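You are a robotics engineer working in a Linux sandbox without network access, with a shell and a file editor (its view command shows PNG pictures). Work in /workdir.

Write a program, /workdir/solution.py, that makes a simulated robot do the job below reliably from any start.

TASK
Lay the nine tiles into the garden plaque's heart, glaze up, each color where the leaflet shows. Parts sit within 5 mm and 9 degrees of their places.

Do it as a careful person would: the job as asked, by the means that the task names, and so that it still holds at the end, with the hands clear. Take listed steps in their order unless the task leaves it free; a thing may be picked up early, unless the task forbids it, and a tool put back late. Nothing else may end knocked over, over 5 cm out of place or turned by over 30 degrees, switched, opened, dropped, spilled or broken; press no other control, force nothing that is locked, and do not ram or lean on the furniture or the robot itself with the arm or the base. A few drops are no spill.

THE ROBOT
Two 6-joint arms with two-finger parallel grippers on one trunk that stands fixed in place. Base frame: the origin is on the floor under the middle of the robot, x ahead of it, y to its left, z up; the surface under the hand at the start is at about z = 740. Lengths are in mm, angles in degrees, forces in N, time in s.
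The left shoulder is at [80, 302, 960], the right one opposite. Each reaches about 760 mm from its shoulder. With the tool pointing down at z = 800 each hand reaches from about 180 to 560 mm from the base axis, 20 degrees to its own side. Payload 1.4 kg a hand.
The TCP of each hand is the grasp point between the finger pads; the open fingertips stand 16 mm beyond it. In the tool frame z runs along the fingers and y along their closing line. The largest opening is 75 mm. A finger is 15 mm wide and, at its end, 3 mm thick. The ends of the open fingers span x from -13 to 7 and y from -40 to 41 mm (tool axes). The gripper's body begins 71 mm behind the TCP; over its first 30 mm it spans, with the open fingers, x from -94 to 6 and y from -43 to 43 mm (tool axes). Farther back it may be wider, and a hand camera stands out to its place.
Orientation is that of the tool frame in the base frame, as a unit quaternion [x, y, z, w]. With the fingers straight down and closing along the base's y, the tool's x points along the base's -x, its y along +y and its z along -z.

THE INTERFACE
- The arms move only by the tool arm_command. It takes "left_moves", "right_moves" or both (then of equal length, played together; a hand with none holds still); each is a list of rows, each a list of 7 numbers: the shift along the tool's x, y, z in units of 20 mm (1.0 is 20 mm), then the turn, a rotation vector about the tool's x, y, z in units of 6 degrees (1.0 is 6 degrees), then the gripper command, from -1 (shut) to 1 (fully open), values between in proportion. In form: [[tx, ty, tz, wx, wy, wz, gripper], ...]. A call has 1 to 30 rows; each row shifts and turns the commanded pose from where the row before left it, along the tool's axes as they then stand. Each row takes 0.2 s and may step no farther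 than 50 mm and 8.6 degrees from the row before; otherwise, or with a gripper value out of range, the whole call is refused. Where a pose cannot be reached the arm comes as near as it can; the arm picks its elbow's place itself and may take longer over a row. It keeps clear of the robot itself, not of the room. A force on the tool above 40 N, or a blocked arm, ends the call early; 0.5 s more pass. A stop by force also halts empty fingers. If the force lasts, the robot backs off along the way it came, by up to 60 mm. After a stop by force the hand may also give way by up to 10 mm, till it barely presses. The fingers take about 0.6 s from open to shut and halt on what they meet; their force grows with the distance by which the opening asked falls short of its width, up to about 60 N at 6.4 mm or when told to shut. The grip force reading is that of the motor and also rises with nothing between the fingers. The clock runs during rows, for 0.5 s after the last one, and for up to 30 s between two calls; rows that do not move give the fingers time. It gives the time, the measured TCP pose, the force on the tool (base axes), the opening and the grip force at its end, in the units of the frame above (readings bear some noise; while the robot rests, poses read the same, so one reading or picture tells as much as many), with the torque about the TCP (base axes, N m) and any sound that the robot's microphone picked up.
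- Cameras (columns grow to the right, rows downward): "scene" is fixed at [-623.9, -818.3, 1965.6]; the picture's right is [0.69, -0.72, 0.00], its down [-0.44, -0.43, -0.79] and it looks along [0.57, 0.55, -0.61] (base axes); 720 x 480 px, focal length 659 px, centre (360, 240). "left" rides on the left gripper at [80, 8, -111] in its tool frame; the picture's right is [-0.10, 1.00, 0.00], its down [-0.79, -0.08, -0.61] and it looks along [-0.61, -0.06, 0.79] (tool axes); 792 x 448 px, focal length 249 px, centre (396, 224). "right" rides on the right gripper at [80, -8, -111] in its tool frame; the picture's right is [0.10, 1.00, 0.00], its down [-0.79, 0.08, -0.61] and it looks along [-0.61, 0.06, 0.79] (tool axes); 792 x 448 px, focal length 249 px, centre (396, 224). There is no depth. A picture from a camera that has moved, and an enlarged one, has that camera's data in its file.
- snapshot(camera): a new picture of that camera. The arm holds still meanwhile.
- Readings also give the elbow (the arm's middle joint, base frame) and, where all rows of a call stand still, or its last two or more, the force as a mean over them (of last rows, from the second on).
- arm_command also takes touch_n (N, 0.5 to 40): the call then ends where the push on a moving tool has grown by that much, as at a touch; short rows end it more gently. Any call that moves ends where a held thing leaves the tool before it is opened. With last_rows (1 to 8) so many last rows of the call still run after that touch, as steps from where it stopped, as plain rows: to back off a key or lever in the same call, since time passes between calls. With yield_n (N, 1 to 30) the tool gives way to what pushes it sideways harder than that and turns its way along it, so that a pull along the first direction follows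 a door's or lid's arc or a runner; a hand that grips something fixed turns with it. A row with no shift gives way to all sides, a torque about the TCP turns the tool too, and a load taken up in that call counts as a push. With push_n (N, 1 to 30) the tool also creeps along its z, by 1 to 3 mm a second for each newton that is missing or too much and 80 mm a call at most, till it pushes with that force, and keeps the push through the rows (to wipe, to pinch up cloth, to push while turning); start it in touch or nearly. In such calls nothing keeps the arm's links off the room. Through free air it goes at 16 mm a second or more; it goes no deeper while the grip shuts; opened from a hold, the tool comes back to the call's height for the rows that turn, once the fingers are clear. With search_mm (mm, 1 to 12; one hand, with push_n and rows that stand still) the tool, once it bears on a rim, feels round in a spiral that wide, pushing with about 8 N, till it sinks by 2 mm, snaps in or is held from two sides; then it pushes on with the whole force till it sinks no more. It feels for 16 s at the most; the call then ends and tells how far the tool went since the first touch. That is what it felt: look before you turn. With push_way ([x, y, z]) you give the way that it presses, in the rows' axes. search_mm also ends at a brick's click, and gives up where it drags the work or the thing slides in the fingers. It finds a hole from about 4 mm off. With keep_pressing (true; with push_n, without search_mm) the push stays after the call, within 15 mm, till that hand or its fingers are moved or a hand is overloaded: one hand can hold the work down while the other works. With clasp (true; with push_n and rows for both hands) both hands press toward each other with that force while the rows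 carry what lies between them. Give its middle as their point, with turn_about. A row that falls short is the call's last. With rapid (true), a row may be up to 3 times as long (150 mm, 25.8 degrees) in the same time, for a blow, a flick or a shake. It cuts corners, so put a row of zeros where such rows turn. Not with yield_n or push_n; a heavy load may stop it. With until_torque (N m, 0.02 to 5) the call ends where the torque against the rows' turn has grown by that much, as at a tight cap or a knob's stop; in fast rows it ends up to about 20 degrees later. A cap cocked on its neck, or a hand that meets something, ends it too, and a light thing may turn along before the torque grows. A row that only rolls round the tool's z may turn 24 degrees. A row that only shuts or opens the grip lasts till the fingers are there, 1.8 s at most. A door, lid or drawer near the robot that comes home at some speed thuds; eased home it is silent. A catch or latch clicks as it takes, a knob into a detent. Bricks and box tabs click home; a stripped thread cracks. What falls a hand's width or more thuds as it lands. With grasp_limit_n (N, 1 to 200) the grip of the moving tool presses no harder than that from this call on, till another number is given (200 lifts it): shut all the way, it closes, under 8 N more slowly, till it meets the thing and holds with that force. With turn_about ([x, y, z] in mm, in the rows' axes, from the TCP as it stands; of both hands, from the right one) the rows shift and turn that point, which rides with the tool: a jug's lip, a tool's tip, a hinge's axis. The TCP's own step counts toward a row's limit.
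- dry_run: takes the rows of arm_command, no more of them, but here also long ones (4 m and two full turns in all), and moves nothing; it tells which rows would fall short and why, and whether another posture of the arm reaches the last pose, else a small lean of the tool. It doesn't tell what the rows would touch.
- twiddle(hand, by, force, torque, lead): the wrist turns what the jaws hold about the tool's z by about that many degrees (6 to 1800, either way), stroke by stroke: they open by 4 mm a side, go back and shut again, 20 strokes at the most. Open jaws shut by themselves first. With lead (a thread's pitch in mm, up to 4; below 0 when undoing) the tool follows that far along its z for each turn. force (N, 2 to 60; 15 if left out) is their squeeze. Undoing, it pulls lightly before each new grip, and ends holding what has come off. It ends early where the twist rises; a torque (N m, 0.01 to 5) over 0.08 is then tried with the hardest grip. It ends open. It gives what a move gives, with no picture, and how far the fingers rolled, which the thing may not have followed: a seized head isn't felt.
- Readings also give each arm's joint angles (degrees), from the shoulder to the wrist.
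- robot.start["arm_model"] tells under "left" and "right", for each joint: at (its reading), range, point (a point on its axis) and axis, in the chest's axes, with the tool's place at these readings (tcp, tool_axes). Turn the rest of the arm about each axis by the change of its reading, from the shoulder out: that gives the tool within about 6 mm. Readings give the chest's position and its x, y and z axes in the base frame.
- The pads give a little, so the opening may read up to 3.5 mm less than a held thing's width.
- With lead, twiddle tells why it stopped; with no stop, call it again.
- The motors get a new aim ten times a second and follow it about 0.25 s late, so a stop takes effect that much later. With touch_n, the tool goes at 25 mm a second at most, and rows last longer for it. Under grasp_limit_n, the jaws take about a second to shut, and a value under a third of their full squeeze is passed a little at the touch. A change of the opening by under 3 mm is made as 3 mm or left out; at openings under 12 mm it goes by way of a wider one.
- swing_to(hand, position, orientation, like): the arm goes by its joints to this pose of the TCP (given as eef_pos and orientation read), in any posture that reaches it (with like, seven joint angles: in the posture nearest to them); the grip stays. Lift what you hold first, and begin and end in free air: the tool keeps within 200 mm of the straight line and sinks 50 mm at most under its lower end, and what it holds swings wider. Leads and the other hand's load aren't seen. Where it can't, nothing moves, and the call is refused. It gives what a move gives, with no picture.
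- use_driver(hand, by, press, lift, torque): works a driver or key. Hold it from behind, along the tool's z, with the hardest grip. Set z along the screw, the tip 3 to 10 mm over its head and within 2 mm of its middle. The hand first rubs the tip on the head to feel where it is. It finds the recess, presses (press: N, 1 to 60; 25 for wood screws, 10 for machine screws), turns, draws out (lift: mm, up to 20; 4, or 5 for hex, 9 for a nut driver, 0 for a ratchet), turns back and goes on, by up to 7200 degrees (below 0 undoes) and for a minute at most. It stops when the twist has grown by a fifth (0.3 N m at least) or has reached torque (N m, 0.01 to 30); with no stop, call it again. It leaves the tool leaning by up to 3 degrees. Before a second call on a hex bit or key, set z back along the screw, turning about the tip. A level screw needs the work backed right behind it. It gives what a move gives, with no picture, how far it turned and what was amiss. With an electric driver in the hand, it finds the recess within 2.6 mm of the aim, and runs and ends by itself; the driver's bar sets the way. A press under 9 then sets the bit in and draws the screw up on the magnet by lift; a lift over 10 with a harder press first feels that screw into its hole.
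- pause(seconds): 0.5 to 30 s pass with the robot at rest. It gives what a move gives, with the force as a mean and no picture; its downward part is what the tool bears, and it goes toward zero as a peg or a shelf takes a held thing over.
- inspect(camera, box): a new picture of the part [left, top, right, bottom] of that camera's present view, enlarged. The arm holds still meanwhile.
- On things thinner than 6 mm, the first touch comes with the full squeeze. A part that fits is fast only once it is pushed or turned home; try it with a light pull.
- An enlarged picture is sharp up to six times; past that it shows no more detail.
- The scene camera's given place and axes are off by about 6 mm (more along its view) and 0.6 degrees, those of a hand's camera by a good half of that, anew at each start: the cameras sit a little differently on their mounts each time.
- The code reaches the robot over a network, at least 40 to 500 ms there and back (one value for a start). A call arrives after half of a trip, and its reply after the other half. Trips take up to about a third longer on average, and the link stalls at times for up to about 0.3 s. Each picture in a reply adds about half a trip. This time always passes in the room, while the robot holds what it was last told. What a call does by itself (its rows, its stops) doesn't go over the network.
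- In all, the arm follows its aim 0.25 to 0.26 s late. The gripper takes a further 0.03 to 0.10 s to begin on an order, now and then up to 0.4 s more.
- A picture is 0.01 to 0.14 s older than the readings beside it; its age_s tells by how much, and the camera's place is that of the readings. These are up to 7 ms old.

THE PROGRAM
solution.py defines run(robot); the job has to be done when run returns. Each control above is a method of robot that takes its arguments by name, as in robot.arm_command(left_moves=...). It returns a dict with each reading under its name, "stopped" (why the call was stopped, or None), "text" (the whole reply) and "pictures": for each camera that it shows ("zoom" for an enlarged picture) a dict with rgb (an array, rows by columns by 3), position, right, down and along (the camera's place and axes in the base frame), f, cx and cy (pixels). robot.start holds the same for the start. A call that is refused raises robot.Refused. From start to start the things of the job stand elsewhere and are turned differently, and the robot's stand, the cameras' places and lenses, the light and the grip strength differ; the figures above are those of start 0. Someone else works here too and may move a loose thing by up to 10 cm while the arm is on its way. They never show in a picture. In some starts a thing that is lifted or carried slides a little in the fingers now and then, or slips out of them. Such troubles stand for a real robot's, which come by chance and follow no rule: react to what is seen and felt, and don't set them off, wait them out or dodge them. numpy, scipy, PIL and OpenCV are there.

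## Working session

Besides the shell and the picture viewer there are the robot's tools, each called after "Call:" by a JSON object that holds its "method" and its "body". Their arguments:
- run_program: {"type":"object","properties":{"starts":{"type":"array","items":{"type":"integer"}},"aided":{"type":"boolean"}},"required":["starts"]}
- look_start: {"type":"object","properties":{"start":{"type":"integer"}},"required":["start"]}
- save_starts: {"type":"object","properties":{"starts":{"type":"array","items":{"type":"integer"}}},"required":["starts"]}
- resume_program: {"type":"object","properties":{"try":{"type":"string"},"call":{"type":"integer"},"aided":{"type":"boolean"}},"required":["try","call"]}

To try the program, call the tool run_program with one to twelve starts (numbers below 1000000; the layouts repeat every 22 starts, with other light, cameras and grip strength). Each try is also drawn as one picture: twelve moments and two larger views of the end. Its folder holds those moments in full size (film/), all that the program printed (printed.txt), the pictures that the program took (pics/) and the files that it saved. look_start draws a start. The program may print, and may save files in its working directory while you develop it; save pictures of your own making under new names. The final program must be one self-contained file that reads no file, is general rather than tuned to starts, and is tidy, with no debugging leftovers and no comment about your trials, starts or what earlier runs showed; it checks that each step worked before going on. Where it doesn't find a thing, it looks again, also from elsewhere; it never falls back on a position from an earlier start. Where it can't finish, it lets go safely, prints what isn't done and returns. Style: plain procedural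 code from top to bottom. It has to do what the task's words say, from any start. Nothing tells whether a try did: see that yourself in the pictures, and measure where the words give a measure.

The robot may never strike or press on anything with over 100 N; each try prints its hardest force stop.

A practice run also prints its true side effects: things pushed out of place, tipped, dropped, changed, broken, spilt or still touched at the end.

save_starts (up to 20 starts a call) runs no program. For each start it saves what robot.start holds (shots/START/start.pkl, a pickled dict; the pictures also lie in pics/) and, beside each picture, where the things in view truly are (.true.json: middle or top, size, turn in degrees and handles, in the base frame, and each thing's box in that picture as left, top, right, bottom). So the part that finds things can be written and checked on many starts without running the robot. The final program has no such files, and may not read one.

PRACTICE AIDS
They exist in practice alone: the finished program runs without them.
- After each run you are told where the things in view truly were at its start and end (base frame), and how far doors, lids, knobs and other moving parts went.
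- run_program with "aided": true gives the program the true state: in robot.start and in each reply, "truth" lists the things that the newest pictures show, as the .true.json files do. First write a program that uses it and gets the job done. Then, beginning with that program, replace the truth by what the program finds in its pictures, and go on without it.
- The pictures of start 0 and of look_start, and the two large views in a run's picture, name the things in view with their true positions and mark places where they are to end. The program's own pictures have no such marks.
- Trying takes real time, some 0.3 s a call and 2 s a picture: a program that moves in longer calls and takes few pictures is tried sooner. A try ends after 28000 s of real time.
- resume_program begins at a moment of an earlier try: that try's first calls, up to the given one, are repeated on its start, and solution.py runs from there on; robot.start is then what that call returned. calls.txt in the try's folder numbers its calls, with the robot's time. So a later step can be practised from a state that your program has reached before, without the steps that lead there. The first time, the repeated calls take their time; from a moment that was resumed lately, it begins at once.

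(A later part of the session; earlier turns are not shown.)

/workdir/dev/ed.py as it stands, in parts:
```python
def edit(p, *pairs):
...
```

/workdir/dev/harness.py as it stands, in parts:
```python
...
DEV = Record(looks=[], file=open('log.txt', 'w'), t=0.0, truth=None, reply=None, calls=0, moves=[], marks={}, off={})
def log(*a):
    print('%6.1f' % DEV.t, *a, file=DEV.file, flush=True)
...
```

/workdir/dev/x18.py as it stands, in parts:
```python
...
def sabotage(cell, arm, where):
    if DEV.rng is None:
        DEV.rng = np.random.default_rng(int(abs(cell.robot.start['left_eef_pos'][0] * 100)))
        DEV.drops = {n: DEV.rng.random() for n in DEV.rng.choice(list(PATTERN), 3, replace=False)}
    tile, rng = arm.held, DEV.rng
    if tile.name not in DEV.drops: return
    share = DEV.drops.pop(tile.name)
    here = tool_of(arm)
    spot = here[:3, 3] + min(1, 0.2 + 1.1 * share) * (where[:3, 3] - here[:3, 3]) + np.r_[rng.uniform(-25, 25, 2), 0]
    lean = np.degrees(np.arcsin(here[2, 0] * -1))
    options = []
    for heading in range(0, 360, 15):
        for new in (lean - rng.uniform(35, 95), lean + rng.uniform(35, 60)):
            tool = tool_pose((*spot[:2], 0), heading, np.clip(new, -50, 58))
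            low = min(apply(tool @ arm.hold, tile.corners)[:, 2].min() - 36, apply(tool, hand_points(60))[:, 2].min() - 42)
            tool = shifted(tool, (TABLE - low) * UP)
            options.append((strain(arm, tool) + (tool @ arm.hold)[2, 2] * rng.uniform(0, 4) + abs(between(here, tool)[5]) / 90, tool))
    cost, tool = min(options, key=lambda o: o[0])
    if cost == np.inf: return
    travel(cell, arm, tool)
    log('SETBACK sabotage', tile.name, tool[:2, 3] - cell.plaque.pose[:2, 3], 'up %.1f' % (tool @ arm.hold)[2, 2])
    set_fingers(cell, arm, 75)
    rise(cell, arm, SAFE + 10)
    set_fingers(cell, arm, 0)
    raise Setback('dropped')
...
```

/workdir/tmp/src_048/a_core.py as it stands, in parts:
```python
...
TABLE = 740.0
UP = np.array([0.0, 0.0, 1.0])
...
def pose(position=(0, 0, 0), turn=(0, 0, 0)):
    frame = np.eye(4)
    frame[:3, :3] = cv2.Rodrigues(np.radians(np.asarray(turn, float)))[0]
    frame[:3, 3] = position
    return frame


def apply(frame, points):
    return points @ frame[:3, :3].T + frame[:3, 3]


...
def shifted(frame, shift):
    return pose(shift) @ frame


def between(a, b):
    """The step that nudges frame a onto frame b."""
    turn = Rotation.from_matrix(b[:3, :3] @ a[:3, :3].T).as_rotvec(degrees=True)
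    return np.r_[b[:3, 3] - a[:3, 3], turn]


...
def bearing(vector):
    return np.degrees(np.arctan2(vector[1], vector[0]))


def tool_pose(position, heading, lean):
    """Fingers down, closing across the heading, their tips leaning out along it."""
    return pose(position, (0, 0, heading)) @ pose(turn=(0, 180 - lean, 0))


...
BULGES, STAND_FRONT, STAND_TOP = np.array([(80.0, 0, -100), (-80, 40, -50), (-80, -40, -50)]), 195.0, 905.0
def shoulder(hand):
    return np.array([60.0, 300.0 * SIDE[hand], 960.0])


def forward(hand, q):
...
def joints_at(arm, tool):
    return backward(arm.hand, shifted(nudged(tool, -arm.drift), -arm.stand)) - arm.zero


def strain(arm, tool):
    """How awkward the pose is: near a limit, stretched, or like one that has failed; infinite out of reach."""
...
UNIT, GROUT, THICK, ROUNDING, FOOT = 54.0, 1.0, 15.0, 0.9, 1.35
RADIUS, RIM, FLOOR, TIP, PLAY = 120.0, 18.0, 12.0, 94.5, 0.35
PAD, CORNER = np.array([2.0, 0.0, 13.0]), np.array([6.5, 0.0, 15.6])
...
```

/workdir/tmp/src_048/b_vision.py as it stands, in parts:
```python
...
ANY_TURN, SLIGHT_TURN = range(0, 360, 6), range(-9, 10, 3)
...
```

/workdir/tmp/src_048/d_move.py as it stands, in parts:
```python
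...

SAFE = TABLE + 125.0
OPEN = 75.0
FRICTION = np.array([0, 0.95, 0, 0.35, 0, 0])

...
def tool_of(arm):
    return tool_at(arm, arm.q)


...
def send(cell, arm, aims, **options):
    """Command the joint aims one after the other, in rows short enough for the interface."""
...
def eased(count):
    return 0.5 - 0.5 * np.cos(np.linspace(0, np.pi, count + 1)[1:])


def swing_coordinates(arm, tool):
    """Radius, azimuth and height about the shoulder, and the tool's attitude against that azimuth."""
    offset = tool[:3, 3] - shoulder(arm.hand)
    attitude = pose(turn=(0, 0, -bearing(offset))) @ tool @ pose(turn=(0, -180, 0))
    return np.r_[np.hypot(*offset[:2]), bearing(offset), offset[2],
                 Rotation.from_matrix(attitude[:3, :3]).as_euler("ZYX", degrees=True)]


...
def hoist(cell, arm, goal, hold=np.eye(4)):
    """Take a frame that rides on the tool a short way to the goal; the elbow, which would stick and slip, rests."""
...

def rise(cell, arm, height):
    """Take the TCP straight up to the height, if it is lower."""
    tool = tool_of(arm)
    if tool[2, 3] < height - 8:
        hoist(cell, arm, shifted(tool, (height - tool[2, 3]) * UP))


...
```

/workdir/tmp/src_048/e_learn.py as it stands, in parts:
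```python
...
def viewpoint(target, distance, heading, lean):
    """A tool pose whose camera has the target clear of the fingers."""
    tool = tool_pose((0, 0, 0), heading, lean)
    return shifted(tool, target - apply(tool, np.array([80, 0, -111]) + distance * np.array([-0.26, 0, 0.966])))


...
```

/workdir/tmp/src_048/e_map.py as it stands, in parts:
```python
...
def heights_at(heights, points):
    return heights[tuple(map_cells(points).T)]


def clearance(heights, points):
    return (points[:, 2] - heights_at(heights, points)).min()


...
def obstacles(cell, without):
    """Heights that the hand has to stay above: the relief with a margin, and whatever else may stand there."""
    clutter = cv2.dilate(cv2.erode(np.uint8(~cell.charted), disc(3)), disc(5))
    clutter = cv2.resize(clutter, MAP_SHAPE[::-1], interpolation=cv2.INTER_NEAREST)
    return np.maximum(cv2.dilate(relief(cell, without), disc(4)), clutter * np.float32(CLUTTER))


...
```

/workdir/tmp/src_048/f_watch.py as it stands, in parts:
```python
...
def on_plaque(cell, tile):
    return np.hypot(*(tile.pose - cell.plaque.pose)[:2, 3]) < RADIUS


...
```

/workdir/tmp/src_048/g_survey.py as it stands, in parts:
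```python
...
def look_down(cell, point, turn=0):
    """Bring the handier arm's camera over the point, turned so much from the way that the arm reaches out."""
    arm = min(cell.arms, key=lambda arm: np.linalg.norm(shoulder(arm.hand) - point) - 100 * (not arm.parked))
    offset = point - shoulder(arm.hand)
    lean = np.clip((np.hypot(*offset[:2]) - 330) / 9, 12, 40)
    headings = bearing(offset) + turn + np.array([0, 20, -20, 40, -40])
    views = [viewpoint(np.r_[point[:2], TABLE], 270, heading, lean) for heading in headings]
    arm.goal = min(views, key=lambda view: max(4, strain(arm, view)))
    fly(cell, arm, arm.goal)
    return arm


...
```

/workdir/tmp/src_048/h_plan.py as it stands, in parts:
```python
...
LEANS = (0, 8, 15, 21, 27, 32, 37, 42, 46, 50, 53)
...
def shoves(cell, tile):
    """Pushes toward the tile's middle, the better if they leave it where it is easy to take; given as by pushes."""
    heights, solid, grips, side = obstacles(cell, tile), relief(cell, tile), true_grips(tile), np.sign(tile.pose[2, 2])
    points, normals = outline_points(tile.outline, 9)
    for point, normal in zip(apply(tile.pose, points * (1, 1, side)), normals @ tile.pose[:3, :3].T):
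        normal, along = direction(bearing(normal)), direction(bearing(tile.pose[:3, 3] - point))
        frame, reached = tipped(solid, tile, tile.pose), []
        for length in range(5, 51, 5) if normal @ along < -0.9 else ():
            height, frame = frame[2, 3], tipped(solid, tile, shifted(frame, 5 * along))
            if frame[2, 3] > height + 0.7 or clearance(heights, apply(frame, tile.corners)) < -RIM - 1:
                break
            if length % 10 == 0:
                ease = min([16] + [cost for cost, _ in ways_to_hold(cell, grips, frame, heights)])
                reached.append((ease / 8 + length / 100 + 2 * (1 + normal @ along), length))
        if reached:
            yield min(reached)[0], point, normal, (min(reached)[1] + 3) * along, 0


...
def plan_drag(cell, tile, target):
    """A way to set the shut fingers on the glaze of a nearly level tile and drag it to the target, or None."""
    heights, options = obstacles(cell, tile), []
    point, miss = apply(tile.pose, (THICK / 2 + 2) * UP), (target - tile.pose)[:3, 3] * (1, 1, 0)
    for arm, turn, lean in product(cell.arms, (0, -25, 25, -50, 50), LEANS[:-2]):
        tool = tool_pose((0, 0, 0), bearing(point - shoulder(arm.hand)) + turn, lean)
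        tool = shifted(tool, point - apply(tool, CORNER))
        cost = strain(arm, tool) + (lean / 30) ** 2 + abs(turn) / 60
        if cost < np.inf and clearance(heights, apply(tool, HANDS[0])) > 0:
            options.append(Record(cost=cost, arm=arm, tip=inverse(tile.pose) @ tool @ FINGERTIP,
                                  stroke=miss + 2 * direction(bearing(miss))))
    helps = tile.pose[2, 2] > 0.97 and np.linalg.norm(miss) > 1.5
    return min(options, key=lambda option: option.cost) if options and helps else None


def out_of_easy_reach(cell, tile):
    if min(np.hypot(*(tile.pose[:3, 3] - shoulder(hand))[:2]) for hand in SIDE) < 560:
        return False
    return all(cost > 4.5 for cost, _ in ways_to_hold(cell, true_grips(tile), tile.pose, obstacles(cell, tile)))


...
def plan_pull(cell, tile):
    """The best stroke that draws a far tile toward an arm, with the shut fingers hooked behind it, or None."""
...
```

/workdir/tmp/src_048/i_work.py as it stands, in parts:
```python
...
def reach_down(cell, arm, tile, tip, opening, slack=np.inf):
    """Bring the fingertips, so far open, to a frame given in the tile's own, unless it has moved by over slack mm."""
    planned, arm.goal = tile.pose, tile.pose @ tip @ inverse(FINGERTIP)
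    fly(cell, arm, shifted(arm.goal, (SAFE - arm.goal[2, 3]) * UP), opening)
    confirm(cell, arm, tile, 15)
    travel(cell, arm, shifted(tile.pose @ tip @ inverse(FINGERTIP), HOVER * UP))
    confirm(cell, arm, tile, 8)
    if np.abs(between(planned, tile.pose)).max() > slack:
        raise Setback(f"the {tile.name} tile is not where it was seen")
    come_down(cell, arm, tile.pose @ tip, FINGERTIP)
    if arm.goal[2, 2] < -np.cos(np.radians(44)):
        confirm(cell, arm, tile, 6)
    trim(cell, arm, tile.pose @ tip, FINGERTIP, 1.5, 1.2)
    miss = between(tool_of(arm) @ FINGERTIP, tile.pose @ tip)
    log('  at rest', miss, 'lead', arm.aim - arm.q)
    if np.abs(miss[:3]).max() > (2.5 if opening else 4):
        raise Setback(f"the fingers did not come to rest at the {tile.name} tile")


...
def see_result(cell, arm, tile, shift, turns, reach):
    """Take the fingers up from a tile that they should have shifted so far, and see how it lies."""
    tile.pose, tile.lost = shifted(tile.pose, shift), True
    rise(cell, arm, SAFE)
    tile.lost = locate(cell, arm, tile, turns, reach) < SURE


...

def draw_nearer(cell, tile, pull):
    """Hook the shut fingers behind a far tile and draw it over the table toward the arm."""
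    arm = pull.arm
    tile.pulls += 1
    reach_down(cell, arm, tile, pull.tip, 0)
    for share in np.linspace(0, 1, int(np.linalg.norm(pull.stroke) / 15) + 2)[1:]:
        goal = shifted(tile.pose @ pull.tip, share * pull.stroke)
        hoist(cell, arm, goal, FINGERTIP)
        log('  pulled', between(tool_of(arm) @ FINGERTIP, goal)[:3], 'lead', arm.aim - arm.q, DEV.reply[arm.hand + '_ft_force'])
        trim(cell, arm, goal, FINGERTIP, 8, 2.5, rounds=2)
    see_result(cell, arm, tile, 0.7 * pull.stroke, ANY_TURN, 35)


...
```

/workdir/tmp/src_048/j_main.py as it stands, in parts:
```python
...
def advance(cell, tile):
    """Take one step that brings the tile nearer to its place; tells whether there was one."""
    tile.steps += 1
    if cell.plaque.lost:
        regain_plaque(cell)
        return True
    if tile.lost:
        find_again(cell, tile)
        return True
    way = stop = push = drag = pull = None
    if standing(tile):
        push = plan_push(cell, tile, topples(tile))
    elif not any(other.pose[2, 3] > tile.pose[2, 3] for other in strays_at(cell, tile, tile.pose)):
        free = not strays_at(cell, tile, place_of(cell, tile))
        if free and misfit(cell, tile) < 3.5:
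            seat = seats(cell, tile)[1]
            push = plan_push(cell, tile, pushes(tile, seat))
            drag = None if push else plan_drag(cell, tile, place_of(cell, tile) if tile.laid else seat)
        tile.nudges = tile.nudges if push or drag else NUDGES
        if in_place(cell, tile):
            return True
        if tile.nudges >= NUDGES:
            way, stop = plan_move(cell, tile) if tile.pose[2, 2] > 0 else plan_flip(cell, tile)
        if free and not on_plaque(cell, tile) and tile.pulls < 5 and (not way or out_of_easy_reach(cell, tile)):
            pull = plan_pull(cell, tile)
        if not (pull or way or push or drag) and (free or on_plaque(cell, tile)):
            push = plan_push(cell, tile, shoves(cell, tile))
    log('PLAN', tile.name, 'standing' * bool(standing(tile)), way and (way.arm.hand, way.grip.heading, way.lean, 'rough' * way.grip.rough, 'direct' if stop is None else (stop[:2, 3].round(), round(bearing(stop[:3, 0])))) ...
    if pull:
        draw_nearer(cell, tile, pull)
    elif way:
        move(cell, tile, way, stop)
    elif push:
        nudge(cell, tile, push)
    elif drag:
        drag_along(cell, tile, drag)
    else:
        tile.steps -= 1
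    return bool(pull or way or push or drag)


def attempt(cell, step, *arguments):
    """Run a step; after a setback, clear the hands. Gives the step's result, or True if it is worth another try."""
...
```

```bash
cd /workdir && cat > tmp/e1.py <<'EOF'
import sys; sys.path.insert(0,'dev')
from ed import edit
edit('src/d_move.py',
('''SAFE = TABLE + 125.0
''','''SAFE = TABLE + 125.0
NEAR_STAND = STAND_FRONT + 30.0
'''),
('''def rise(cell, arm, height):
    """Take the TCP straight up to the height, if it is lower."""
    tool = tool_of(arm)
    if tool[2, 3] < height - 8:
        hoist(cell, arm, shifted(tool, (height - tool[2, 3]) * UP))
''','''def overhead(tool, height):
    """The tool taken straight up to the height, but outward too if the robot's stand is in the way."""
    return shifted(tool, (max(0, NEAR_STAND - tool[0, 3]), 0, height - tool[2, 3]))


def rise(cell, arm, height):
    """Take the TCP up to the height, if it is lower."""
    if tool_of(arm)[2, 3] < height - 8:
        hoist(cell, arm, overhead(tool_of(arm), height))
'''))
edit('src/g_survey.py',
('''    headings = bearing(offset) + turn + np.array([0, 20, -20, 40, -40])
    views = [viewpoint(np.r_[point[:2], TABLE], 270, heading, lean) for heading in headings]
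    arm.goal = min(views, key=lambda view: max(4, strain(arm, view)))
''','''    options = []
    for extra in 0, 20, -20, 40, -40, 75, -75:
        view = viewpoint(np.r_[point[:2], TABLE], 270, bearing(offset) + turn + extra, lean)
        outward = max(0, NEAR_STAND + 15 - view[0, 3], STAND_FRONT - (view @ arm.mount)[0, 3])
        view = shifted(view, (outward, 0, 0))
        options.append((max(4, strain(arm, view)) + outward / 20, view))
    arm.goal = min(options, key=lambda option: option[0])[1]
'''))
edit('src/h_plan.py',
('''            if frame[2, 3] > height + 0.7 or clearance(heights, apply(frame, tile.corners)) < -RIM - 1:
''','''            blocked = frame[2, 3] > height + 0.7 or clearance(heights, apply(frame, tile.corners)) < -RIM - 1
            if blocked or frame[0, 3] < min(NEAR_STAND, tile.pose[0, 3]):
'''),
('''    point, miss = apply(tile.pose, (THICK / 2 + 2) * UP), (target - tile.pose)[:3, 3] * (1, 1, 0)
    for arm, turn, lean in product(cell.arms, (0, -25, 25, -50, 50), LEANS[:-2]):
        tool = tool_pose((0, 0, 0), bearing(point - shoulder(arm.hand)) + turn, lean)
        tool = shifted(tool, point - apply(tool, CORNER))
        cost = strain(arm, tool) + (lean / 30) ** 2 + abs(turn) / 60
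''','''    point, miss = tile.pose[:3, 3] + (THICK / 2 + 2) * UP, (target - tile.pose)[:3, 3] * (1, 1, 0)
    for arm, turn, lean, bank in product(cell.arms, range(-75, 76, 25), LEANS[:-2], range(-52, 53, 13)):
        tool = tool_pose((0, 0, 0), bearing(point - shoulder(arm.hand)) + turn, lean) @ pose(turn=(bank, 0, 0))
        tool = shifted(tool, point - apply(tool, CORNER) + abs(bank) / 30 * UP)
        strains = [strain(arm, end) for end in (tool, shifted(tool, miss), shifted(tool, (-12, 0, 0)))]
        cost = max(strains) + (lean / 30) ** 2 + abs(turn) / 60 + (bank / 30) ** 2
'''),
('''    helps = tile.pose[2, 2] > 0.97 and np.linalg.norm(miss) > 1.5
    return min(options, key=lambda option: option.cost) if options and helps else None
''','''    helps = abs(tile.pose[2, 2]) > 0.97 and np.linalg.norm(miss) > 1.5
    return min(options, key=lambda option: option.cost) if options and helps else None


def way_out(cell, tile):
    """A frame well clear of the robot's stand, and of the other tiles if it can be, for a tile that lies too near."""
    heights, outward = obstacles(cell, tile), NEAR_STAND + 55 - tile.pose[0, 3]
    frames = [shifted(tile.pose, (outward, slope * outward, 0)) for slope in (0, -0.4, 0.4, -0.8, 0.8)]
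    return min(frames, key=lambda frame: heights_at(heights, apply(frame, 1.3 * tile.brim)).sum())
'''))
edit('src/i_work.py',
('''shifted(arm.goal, (SAFE - arm.goal[2, 3]) * UP), opening)''','''overhead(arm.goal, SAFE), opening)'''),
('''def draw_nearer(cell, tile, pull):''','''def haul_out(cell, tile, haul):
    """Press the shut fingertips on a tile that lies too near the robot's stand, and wipe it out into the open."""
    arm = haul.arm
    tile.pulls += 1
    reach_down(cell, arm, tile, haul.tip, 0)
    start = tool_of(arm)
    aims = [arm.aim + joints_at(arm, shifted(start, share * haul.stroke)) - arm.q for share in eased(20)]
    send(cell, arm, [arm.aim] * 8 + aims + aims[-1:] * 2, push_n=5, push_way=(-arm.command[2, :3]).tolist())
    log('  hauled', between(start, tool_of(arm)), 'lead', arm.aim - arm.q, DEV.reply[arm.hand + '_ft_force'])
    arm.aim, arm.command = arm.q, forward(arm.hand, arm.q)
    see_result(cell, arm, tile, (tool_of(arm) - start)[:3, 3] * (0.9, 0.9, 0), ANY_TURN, 35)


def draw_nearer(cell, tile, pull):'''))
edit('src/j_main.py',
('''    way = stop = push = drag = pull = None
''','''    way = stop = push = drag = pull = haul = None
'''),
('''        if free and not on_plaque(cell, tile) and tile.pulls < 5 and (not way or out_of_easy_reach(cell, tile)):
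            pull = plan_pull(cell, tile)
        if not (pull or way or push or drag) and''','''        if free and not on_plaque(cell, tile) and tile.pulls < 5:
            if tile.pose[0, 3] < NEAR_STAND:
                haul = plan_drag(cell, tile, way_out(cell, tile))
            elif not way or out_of_easy_reach(cell, tile):
                pull = plan_pull(cell, tile)
        if not (haul or pull or way or push or drag) and'''),
('''    if pull:
        draw_nearer''','''    log('HAUL', haul and (haul.arm.hand, round(haul.cost, 1), tile.pose[:2, 3], haul.stroke[:2], swing_coordinates(haul.arm, tile.pose @ haul.tip)))
    if haul:
        haul_out(cell, tile, haul)
    elif pull:
        draw_nearer'''),
('''    return bool(pull or way or push or drag)''','''    return bool(haul or pull or way or push or drag)'''))
EOF
python3 tmp/e1.py && cat > dev/x25.py <<'EOF'
# wipe tiles toward the stand, forget where they went, and let the program recover
_anchor = anchor
def anchor(cell, arm):
    before = forward(arm.hand, arm.q)
    _anchor(cell, arm)
    jump = between(before, forward(arm.hand, arm.q))
    if np.abs(jump).max() > 4: log('  anchor jump', jump)
def lay_mosaic(cell):
    rng = np.random.default_rng(int(cell.robot.start['pictures']['left']['rgb'].sum()))
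    near = sorted([t for t in cell.tiles if not t.lost], key=lambda t: t.pose[0, 3])[:2]
    for tile in near:
        if tile.pose[0, 3] > 345 or DEV.t > 420: break
        x = rng.uniform(178, 215)
        origin = tile.pose
        target = shifted(origin, (x - origin[0, 3], 0, 0))
        tile.pose = target
        keep = cell.charted.copy(); cell.charted[:] = True
        inward = plan_drag(cell, tile, origin)
        cell.charted = keep
        tile.pose = origin
        log('SETBACK test', tile.name, origin[:2, 3], 'to x', round(x), inward and swing_coordinates(inward.arm, target @ inward.tip))
        if not inward: continue
        inward.stroke = -inward.stroke
        attempt(cell, haul_out, tile, inward)
        log('SETBACK now at', tile.pose[:2, 3], 'lost', tile.lost)
        tile.pose, tile.lost, tile.pulls = shifted(origin, (min(0, tile.pose[0, 3] + 95 - origin[0, 3]), 0, 0)), True, 0
        for k in range(7):
            if not attempt(cell, advance, tile): break
            log('SETBACK state', tile.pose[:2, 3], 'lost', tile.lost)
            if not tile.lost and tile.pose[0, 3] > NEAR_STAND and k > 0: break
EOF
dev/build.sh x25 && cat dev/sum.sh
```

```text
#!/bin/bash
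# sum.sh run [t0]
grep -E "PLAN|SETBACK|REGAIN" /workdir/runs/$1/log.txt | awk -v a=${2:-0} '$1>=a' | sed 's/array//g; s/np.float64//g; s/  */ /g; s/; the commanded pose.*//; s/[][(),'"'"']//g; s/ None$//; s/PLAN //; s/SETBACK the/!!/; s/ tile / /; s/stopped short: stopped in//; s/  */ /g; s/\.0 / /g' | cut -c1-${W:-95} | paste -sd'|' | fold -w 4000
```

Call:
{"method": "run_program", "body": {"starts": [331,354,361,341,343,348,360]}}

```text
start 331: the program ran to its end; ended at 298 s after 108 calls; force stops 0; side effects: none; picture: runs/050_start331/film.png
truly, at the start (base frame, mm): teal mosaic tile middle [458.0, 222.0, 747.0], turned -165.0 degrees; orange mosaic tile middle [585.0, 304.0, 747.0], turned -124.0 degrees; green mosaic tile middle [552.0, 171.0, 747.0], turned -132.0 degrees; yellow mosaic tile middle [634.0, 167.0, 747.0], turned -161.0 degrees; pink mosaic tile middle [369.0, 264.0, 747.0], turned 166.0 degrees; blue mosaic tile middle [287.0, -51.0, 747.0], turned 82.0 degrees; red mosaic tile middle [603.0, -331.0, 747.0], turned -76.0 degrees; purple mosaic tile middle [388.0, -213.0, 747.0], turned -3.0 degrees; white mosaic tile middle [495.0, -229.0, 747.0], turned -11.0 degrees; garden plaque middle [515.0, 0.0, 749.0], turned -90.0 degrees
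truly, at the end (base frame, mm): teal mosaic tile middle [458.0, 222.0, 747.0], turned -165.0 degrees; orange mosaic tile middle [585.0, 304.0, 747.0], turned -124.0 degrees; green mosaic tile middle [552.0, 171.0, 747.0], turned -132.0 degrees; yellow mosaic tile middle [634.0, 167.0, 747.0], turned -161.0 degrees; pink mosaic tile middle [369.0, 264.0, 747.0], turned 166.0 degrees; blue mosaic tile middle [264.0, -60.0, 747.0], turned 80.0 degrees; red mosaic tile middle [603.0, -331.0, 747.0], turned -76.0 degrees; purple mosaic tile middle [388.0, -213.0, 747.0], turned -3.0 degrees; white mosaic tile middle [495.0, -229.0, 747.0], turned -11.0 degrees; green candle jar middle [465.0, -615.0, 771.0], turned -90.0 degrees; purple candle jar middle [515.0, -530.0, 771.0], turned -90.0 degrees; blue candle jar middle [560.0, -615.0, 771.0], turned -90.0 degrees; wick bar middle [575.0, -700.0, 748.0], turned 2.0 degrees; wick bar middle [580.0, -748.0, 748.0], turned -1.0 degrees; wick bar middle [575.0, -796.0, 748.0], turned 1.0 degrees
Not done: these tiles are not in their places: green, blue, teal, white, red, pink, purple, yellow, orange.

start 354: the program ran to its end; ended at 384 s after 145 calls; force stops 0; side effects: none; picture: runs/050_start354/film.png
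truly, at the start (base frame, mm): teal mosaic tile middle [530.0, 76.0, 747.0], turned -105.0 degrees; orange mosaic tile middle [329.0, 172.0, 747.0], turned 168.0 degrees; green mosaic tile middle [646.0, 65.0, 747.0], turned -9.0 degrees; yellow mosaic tile middle [581.0, 252.0, 747.0], turned -36.0 degrees; pink mosaic tile middle [492.0, 181.0, 747.0], turned 70.0 degrees; blue mosaic tile middle [280.0, -222.0, 747.0], turned 119.0 degrees; red mosaic tile middle [405.0, -327.0, 747.0], turned 36.0 degrees; purple mosaic tile middle [248.0, -359.0, 747.0], turned 67.0 degrees; white mosaic tile middle [545.0, -294.0, 747.0], turned 23.0 degrees; garden plaque middle [515.0, -100.0, 749.0], turned -90.0 degrees
truly, at the end (base frame, mm): teal mosaic tile middle [530.0, 76.0, 747.0], turned -105.0 degrees; orange mosaic tile middle [329.0, 172.0, 747.0], turned 168.0 degrees; green mosaic tile middle [646.0, 65.0, 747.0], turned -9.0 degrees; yellow mosaic tile middle [581.0, 252.0, 747.0], turned -36.0 degrees; pink mosaic tile middle [492.0, 181.0, 747.0], turned 70.0 degrees; blue mosaic tile middle [246.0, -206.0, 747.0], turned 113.0 degrees; red mosaic tile middle [405.0, -327.0, 747.0], turned 36.0 degrees; purple mosaic tile middle [237.0, -360.0, 747.0], turned 72.0 degrees; white mosaic tile middle [545.0, -294.0, 747.0], turned 23.0 degrees; purple candle jar middle [515.0, -630.0, 771.0], turned -90.0 degrees; green candle jar middle [465.0, -715.0, 771.0], turned -90.0 degrees; blue candle jar middle [560.0, -715.0, 771.0], turned -90.0 degrees; wick bar middle [575.0, -800.0, 748.0], turned 2.0 degrees
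Setback: right arm: out of reach.
Not done: these tiles are not in their places: green, blue, teal, white, red, pink, purple, yellow, orange.

start 361: the program ran to its end; ended at 310 s after 104 calls; force stops 0; side effects: none; picture: runs/050_start361/film.png
truly, at the start (base frame, mm): teal mosaic tile middle [286.0, -42.0, 747.0], turned 166.0 degrees; orange mosaic tile middle [395.0, 146.0, 747.0], turned 53.0 degrees; green mosaic tile middle [560.0, 171.0, 747.0], turned -50.0 degrees; yellow mosaic tile middle [609.0, 256.0, 747.0], turned -80.0 degrees; pink mosaic tile middle [467.0, 249.0, 747.0], turned -81.0 degrees; blue mosaic tile middle [382.0, -288.0, 747.0], turned -30.0 degrees; red mosaic tile middle [567.0, -364.0, 747.0], turned -57.0 degrees; purple mosaic tile middle [708.0, -430.0, 747.0], turned -40.0 degrees; white mosaic tile middle [698.0, -328.0, 747.0], turned 177.0 degrees; garden plaque middle [515.0, -100.0, 749.0], turned -90.0 degrees; leaflet middle [747.0, -36.0, 873.0], turned -90.0 degrees
truly, at the end (base frame, mm): teal mosaic tile middle [259.0, -63.0, 747.0], turned 168.0 degrees; orange mosaic tile middle [395.0, 146.0, 747.0], turned 53.0 degrees; green mosaic tile middle [560.0, 171.0, 747.0], turned -50.0 degrees; yellow mosaic tile middle [609.0, 256.0, 747.0], turned -80.0 degrees; pink mosaic tile middle [467.0, 249.0, 747.0], turned -81.0 degrees; blue mosaic tile middle [382.0, -288.0, 747.0], turned -30.0 degrees; red mosaic tile middle [567.0, -364.0, 747.0], turned -57.0 degrees; purple mosaic tile middle [708.0, -430.0, 747.0], turned -40.0 degrees; white mosaic tile middle [698.0, -328.0, 747.0], turned 177.0 degrees; purple candle jar middle [515.0, -630.0, 771.0], turned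 -90.0 degrees; green candle jar middle [465.0, -715.0, 771.0], turned -90.0 degrees; blue candle jar middle [560.0, -715.0, 771.0], turned -90.0 degrees
Not done: these tiles are not in their places: green, blue, teal, white, red, pink, purple, yellow, orange.

start 341: the program ran to its end; ended at 293 s after 105 calls; force stops 0; side effects: none; picture: runs/050_start341/film.png
truly, at the start (base frame, mm): teal mosaic tile middle [592.0, 262.0, 747.0], turned -92.0 degrees; orange mosaic tile middle [362.0, 389.0, 747.0], turned 85.0 degrees; green mosaic tile middle [640.0, 410.0, 747.0], turned 96.0 degrees; yellow mosaic tile middle [334.0, 200.0, 747.0], turned -131.0 degrees; pink mosaic tile middle [509.0, 376.0, 747.0], turned 76.0 degrees; blue mosaic tile middle [498.0, -114.0, 747.0], turned -52.0 degrees; red mosaic tile middle [527.0, -229.0, 747.0], turned 97.0 degrees; purple mosaic tile middle [250.0, -81.0, 747.0], turned -102.0 degrees; white mosaic tile middle [662.0, -85.0, 747.0], turned 22.0 degrees; green candle jar middle [465.0, -515.0, 771.0], turned -90.0 degrees; purple candle jar middle [515.0, -430.0, 771.0], turned -90.0 degrees; garden plaque middle [515.0, 100.0, 749.0], turned -90.0 degrees; blue candle jar middle [560.0, -515.0, 771.0], turned -90.0 degrees; wick bar middle [575.0, -600.0, 748.0], turned 2.0 degrees; wick bar middle [580.0, -648.0, 748.0], turned -1.0 degrees
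truly, at the end (base frame, mm): teal mosaic tile middle [592.0, 262.0, 747.0], turned -92.0 degrees; orange mosaic tile middle [362.0, 389.0, 747.0], turned 85.0 degrees; green mosaic tile middle [640.0, 410.0, 747.0], turned 96.0 degrees; yellow mosaic tile middle [270.0, 191.0, 747.0], turned -126.0 degrees; pink mosaic tile middle [509.0, 376.0, 747.0], turned 76.0 degrees; blue mosaic tile middle [498.0, -114.0, 747.0], turned -52.0 degrees; red mosaic tile middle [527.0, -229.0, 747.0], turned 97.0 degrees; purple mosaic tile middle [250.0, -81.0, 747.0], turned -102.0 degrees; white mosaic tile middle [662.0, -85.0, 747.0], turned 22.0 degrees; green candle jar middle [465.0, -515.0, 771.0], turned -90.0 degrees; purple candle jar middle [515.0, -430.0, 771.0], turned -90.0 degrees; blue candle jar middle [560.0, -515.0, 771.0], turned -90.0 degrees; wick bar middle [575.0, -600.0, 748.0], turned 2.0 degrees; wick bar middle [580.0, -648.0, 748.0], turned -1.0 degrees; wick bar middle [575.0, -696.0, 748.0], turned 1.0 degrees; wick bar middle [580.0, -744.0, 748.0], turned -2.0 degrees
Not done: these tiles are not in their places: green, blue, teal, white, red, pink, purple, yellow, orange.

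start 343: the program ran to its end; ended at 425 s after 147 calls; force stops 0; side effects: none; picture: runs/050_start343/film.png
truly, at the start (base frame, mm): teal mosaic tile middle [543.0, 89.0, 747.0], turned -5.0 degrees; orange mosaic tile middle [275.0, 102.0, 747.0], turned 13.0 degrees; green mosaic tile middle [720.0, 125.0, 747.0], turned 129.0 degrees; yellow mosaic tile middle [593.0, 206.0, 747.0], turned -105.0 degrees; pink mosaic tile middle [278.0, 228.0, 747.0], turned 57.0 degrees; blue mosaic tile middle [301.0, -305.0, 747.0], turned -76.0 degrees; red mosaic tile middle [529.0, -369.0, 747.0], turned -71.0 degrees; purple mosaic tile middle [621.0, -309.0, 747.0], turned -155.0 degrees; white mosaic tile middle [563.0, -490.0, 747.0], turned -20.0 degrees; garden plaque middle [515.0, -100.0, 749.0], turned -90.0 degrees
truly, at the end (base frame, mm): teal mosaic tile middle [543.0, 89.0, 747.0], turned -5.0 degrees; orange mosaic tile middle [277.0, 124.0, 747.0], turned 13.0 degrees; green mosaic tile middle [720.0, 125.0, 747.0], turned 129.0 degrees; yellow mosaic tile middle [593.0, 206.0, 747.0], turned -105.0 degrees; pink mosaic tile middle [269.0, 227.0, 747.0], turned 66.0 degrees; blue mosaic tile middle [301.0, -305.0, 747.0], turned -76.0 degrees; red mosaic tile middle [529.0, -369.0, 747.0], turned -71.0 degrees; purple mosaic tile middle [621.0, -309.0, 747.0], turned -155.0 degrees; white mosaic tile middle [563.0, -490.0, 747.0], turned -20.0 degrees; purple candle jar middle [515.0, -630.0, 771.0], turned -90.0 degrees; green candle jar middle [465.0, -715.0, 771.0], turned -90.0 degrees; blue candle jar middle [560.0, -715.0, 771.0], turned -90.0 degrees; wick bar middle [575.0, -800.0, 748.0], turned 2.0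 degrees
Not done: these tiles are not in their places: green, blue, teal, white, red, pink, purple, yellow, orange.

start 348: the program ran to its end; ended at 284 s after 103 calls; force stops 0; side effects: none; picture: runs/050_start348/film.png
truly, at the start (base frame, mm): teal mosaic tile middle [289.0, -37.0, 747.0], turned -95.0 degrees; orange mosaic tile middle [376.0, 128.0, 747.0], turned -37.0 degrees; green mosaic tile middle [583.0, 155.0, 747.0], turned 174.0 degrees; yellow mosaic tile middle [482.0, 311.0, 747.0], turned 9.0 degrees; pink mosaic tile middle [663.0, 286.0, 747.0], turned -43.0 degrees; blue mosaic tile middle [385.0, -278.0, 747.0], turned 171.0 degrees; red mosaic tile middle [362.0, -437.0, 747.0], turned -85.0 degrees; purple mosaic tile middle [563.0, -268.0, 747.0], turned 167.0 degrees; white mosaic tile middle [513.0, -403.0, 747.0], turned 108.0 degrees; garden plaque middle [515.0, -100.0, 749.0], turned -90.0 degrees
truly, at the end (base frame, mm): teal mosaic tile middle [247.0, -59.0, 747.0], turned -93.0 degrees; orange mosaic tile middle [376.0, 128.0, 747.0], turned -37.0 degrees; green mosaic tile middle [583.0, 155.0, 747.0], turned 174.0 degrees; yellow mosaic tile middle [482.0, 311.0, 747.0], turned 9.0 degrees; pink mosaic tile middle [663.0, 286.0, 747.0], turned -43.0 degrees; blue mosaic tile middle [385.0, -278.0, 747.0], turned 171.0 degrees; red mosaic tile middle [362.0, -437.0, 747.0], turned -85.0 degrees; purple mosaic tile middle [563.0, -268.0, 747.0], turned 167.0 degrees; white mosaic tile middle [513.0, -403.0, 747.0], turned 108.0 degrees; purple candle jar middle [515.0, -630.0, 771.0], turned -90.0 degrees; green candle jar middle [465.0, -715.0, 771.0], turned -90.0 degrees;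 blue candle jar middle [560.0, -715.0, 771.0], turned -90.0 degrees
Not done: these tiles are not in their places: green, blue, teal, white, red, pink, purple, yellow, orange.

start 360: the program ran to its end; ended at 389 s after 164 calls; force stops 0; side effects: none; picture: runs/050_start360/film.png
truly, at the start (base frame, mm): teal mosaic tile middle [312.0, 127.0, 747.0], turned 68.0 degrees; orange mosaic tile middle [405.0, 398.0, 747.0], turned -58.0 degrees; green mosaic tile middle [546.0, 240.0, 747.0], turned -54.0 degrees; yellow mosaic tile middle [558.0, 341.0, 747.0], turned 176.0 degrees; pink mosaic tile middle [456.0, 262.0, 747.0], turned 15.0 degrees; blue mosaic tile middle [482.0, -174.0, 747.0], turned -83.0 degrees; red mosaic tile middle [302.0, -179.0, 747.0], turned -149.0 degrees; purple mosaic tile middle [473.0, -322.0, 747.0], turned -53.0 degrees; white mosaic tile middle [620.0, -173.0, 747.0], turned 140.0 degrees; green candle jar middle [465.0, -565.0, 771.0], turned -90.0 degrees; purple candle jar middle [515.0, -480.0, 771.0], turned -90.0 degrees; blue candle jar middle [560.0, -565.0, 771.0], turned -90.0 degrees; wick bar middle [580.0, -698.0, 748.0], turned -1.0 degrees
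truly, at the end (base frame, mm): teal mosaic tile middle [479.0, 68.0, 760.0], turned -45.0 degrees; orange mosaic tile middle [405.0, 398.0, 747.0], turned -58.0 degrees; green mosaic tile middle [546.0, 240.0, 747.0], turned -54.0 degrees; yellow mosaic tile middle [558.0, 341.0, 747.0], turned 176.0 degrees; pink mosaic tile middle [456.0, 262.0, 747.0], turned 15.0 degrees; blue mosaic tile middle [482.0, -174.0, 747.0], turned -83.0 degrees; red mosaic tile middle [244.0, -172.0, 747.0], turned -158.0 degrees; purple mosaic tile middle [473.0, -322.0, 747.0], turned -53.0 degrees; white mosaic tile middle [620.0, -173.0, 747.0], turned 140.0 degrees; green candle jar middle [465.0, -565.0, 771.0], turned -90.0 degrees; purple candle jar middle [515.0, -480.0, 771.0], turned -90.0 degrees; blue candle jar middle [560.0, -565.0, 771.0], turned -90.0 degrees; wick bar middle [575.0, -746.0, 748.0], turned 1.0 degrees; wick bar middle [580.0, -794.0, 748.0], turned -2.0 degrees
Not done: these tiles are not in their places: green, blue, white, red, pink, purple, yellow, orange.
```

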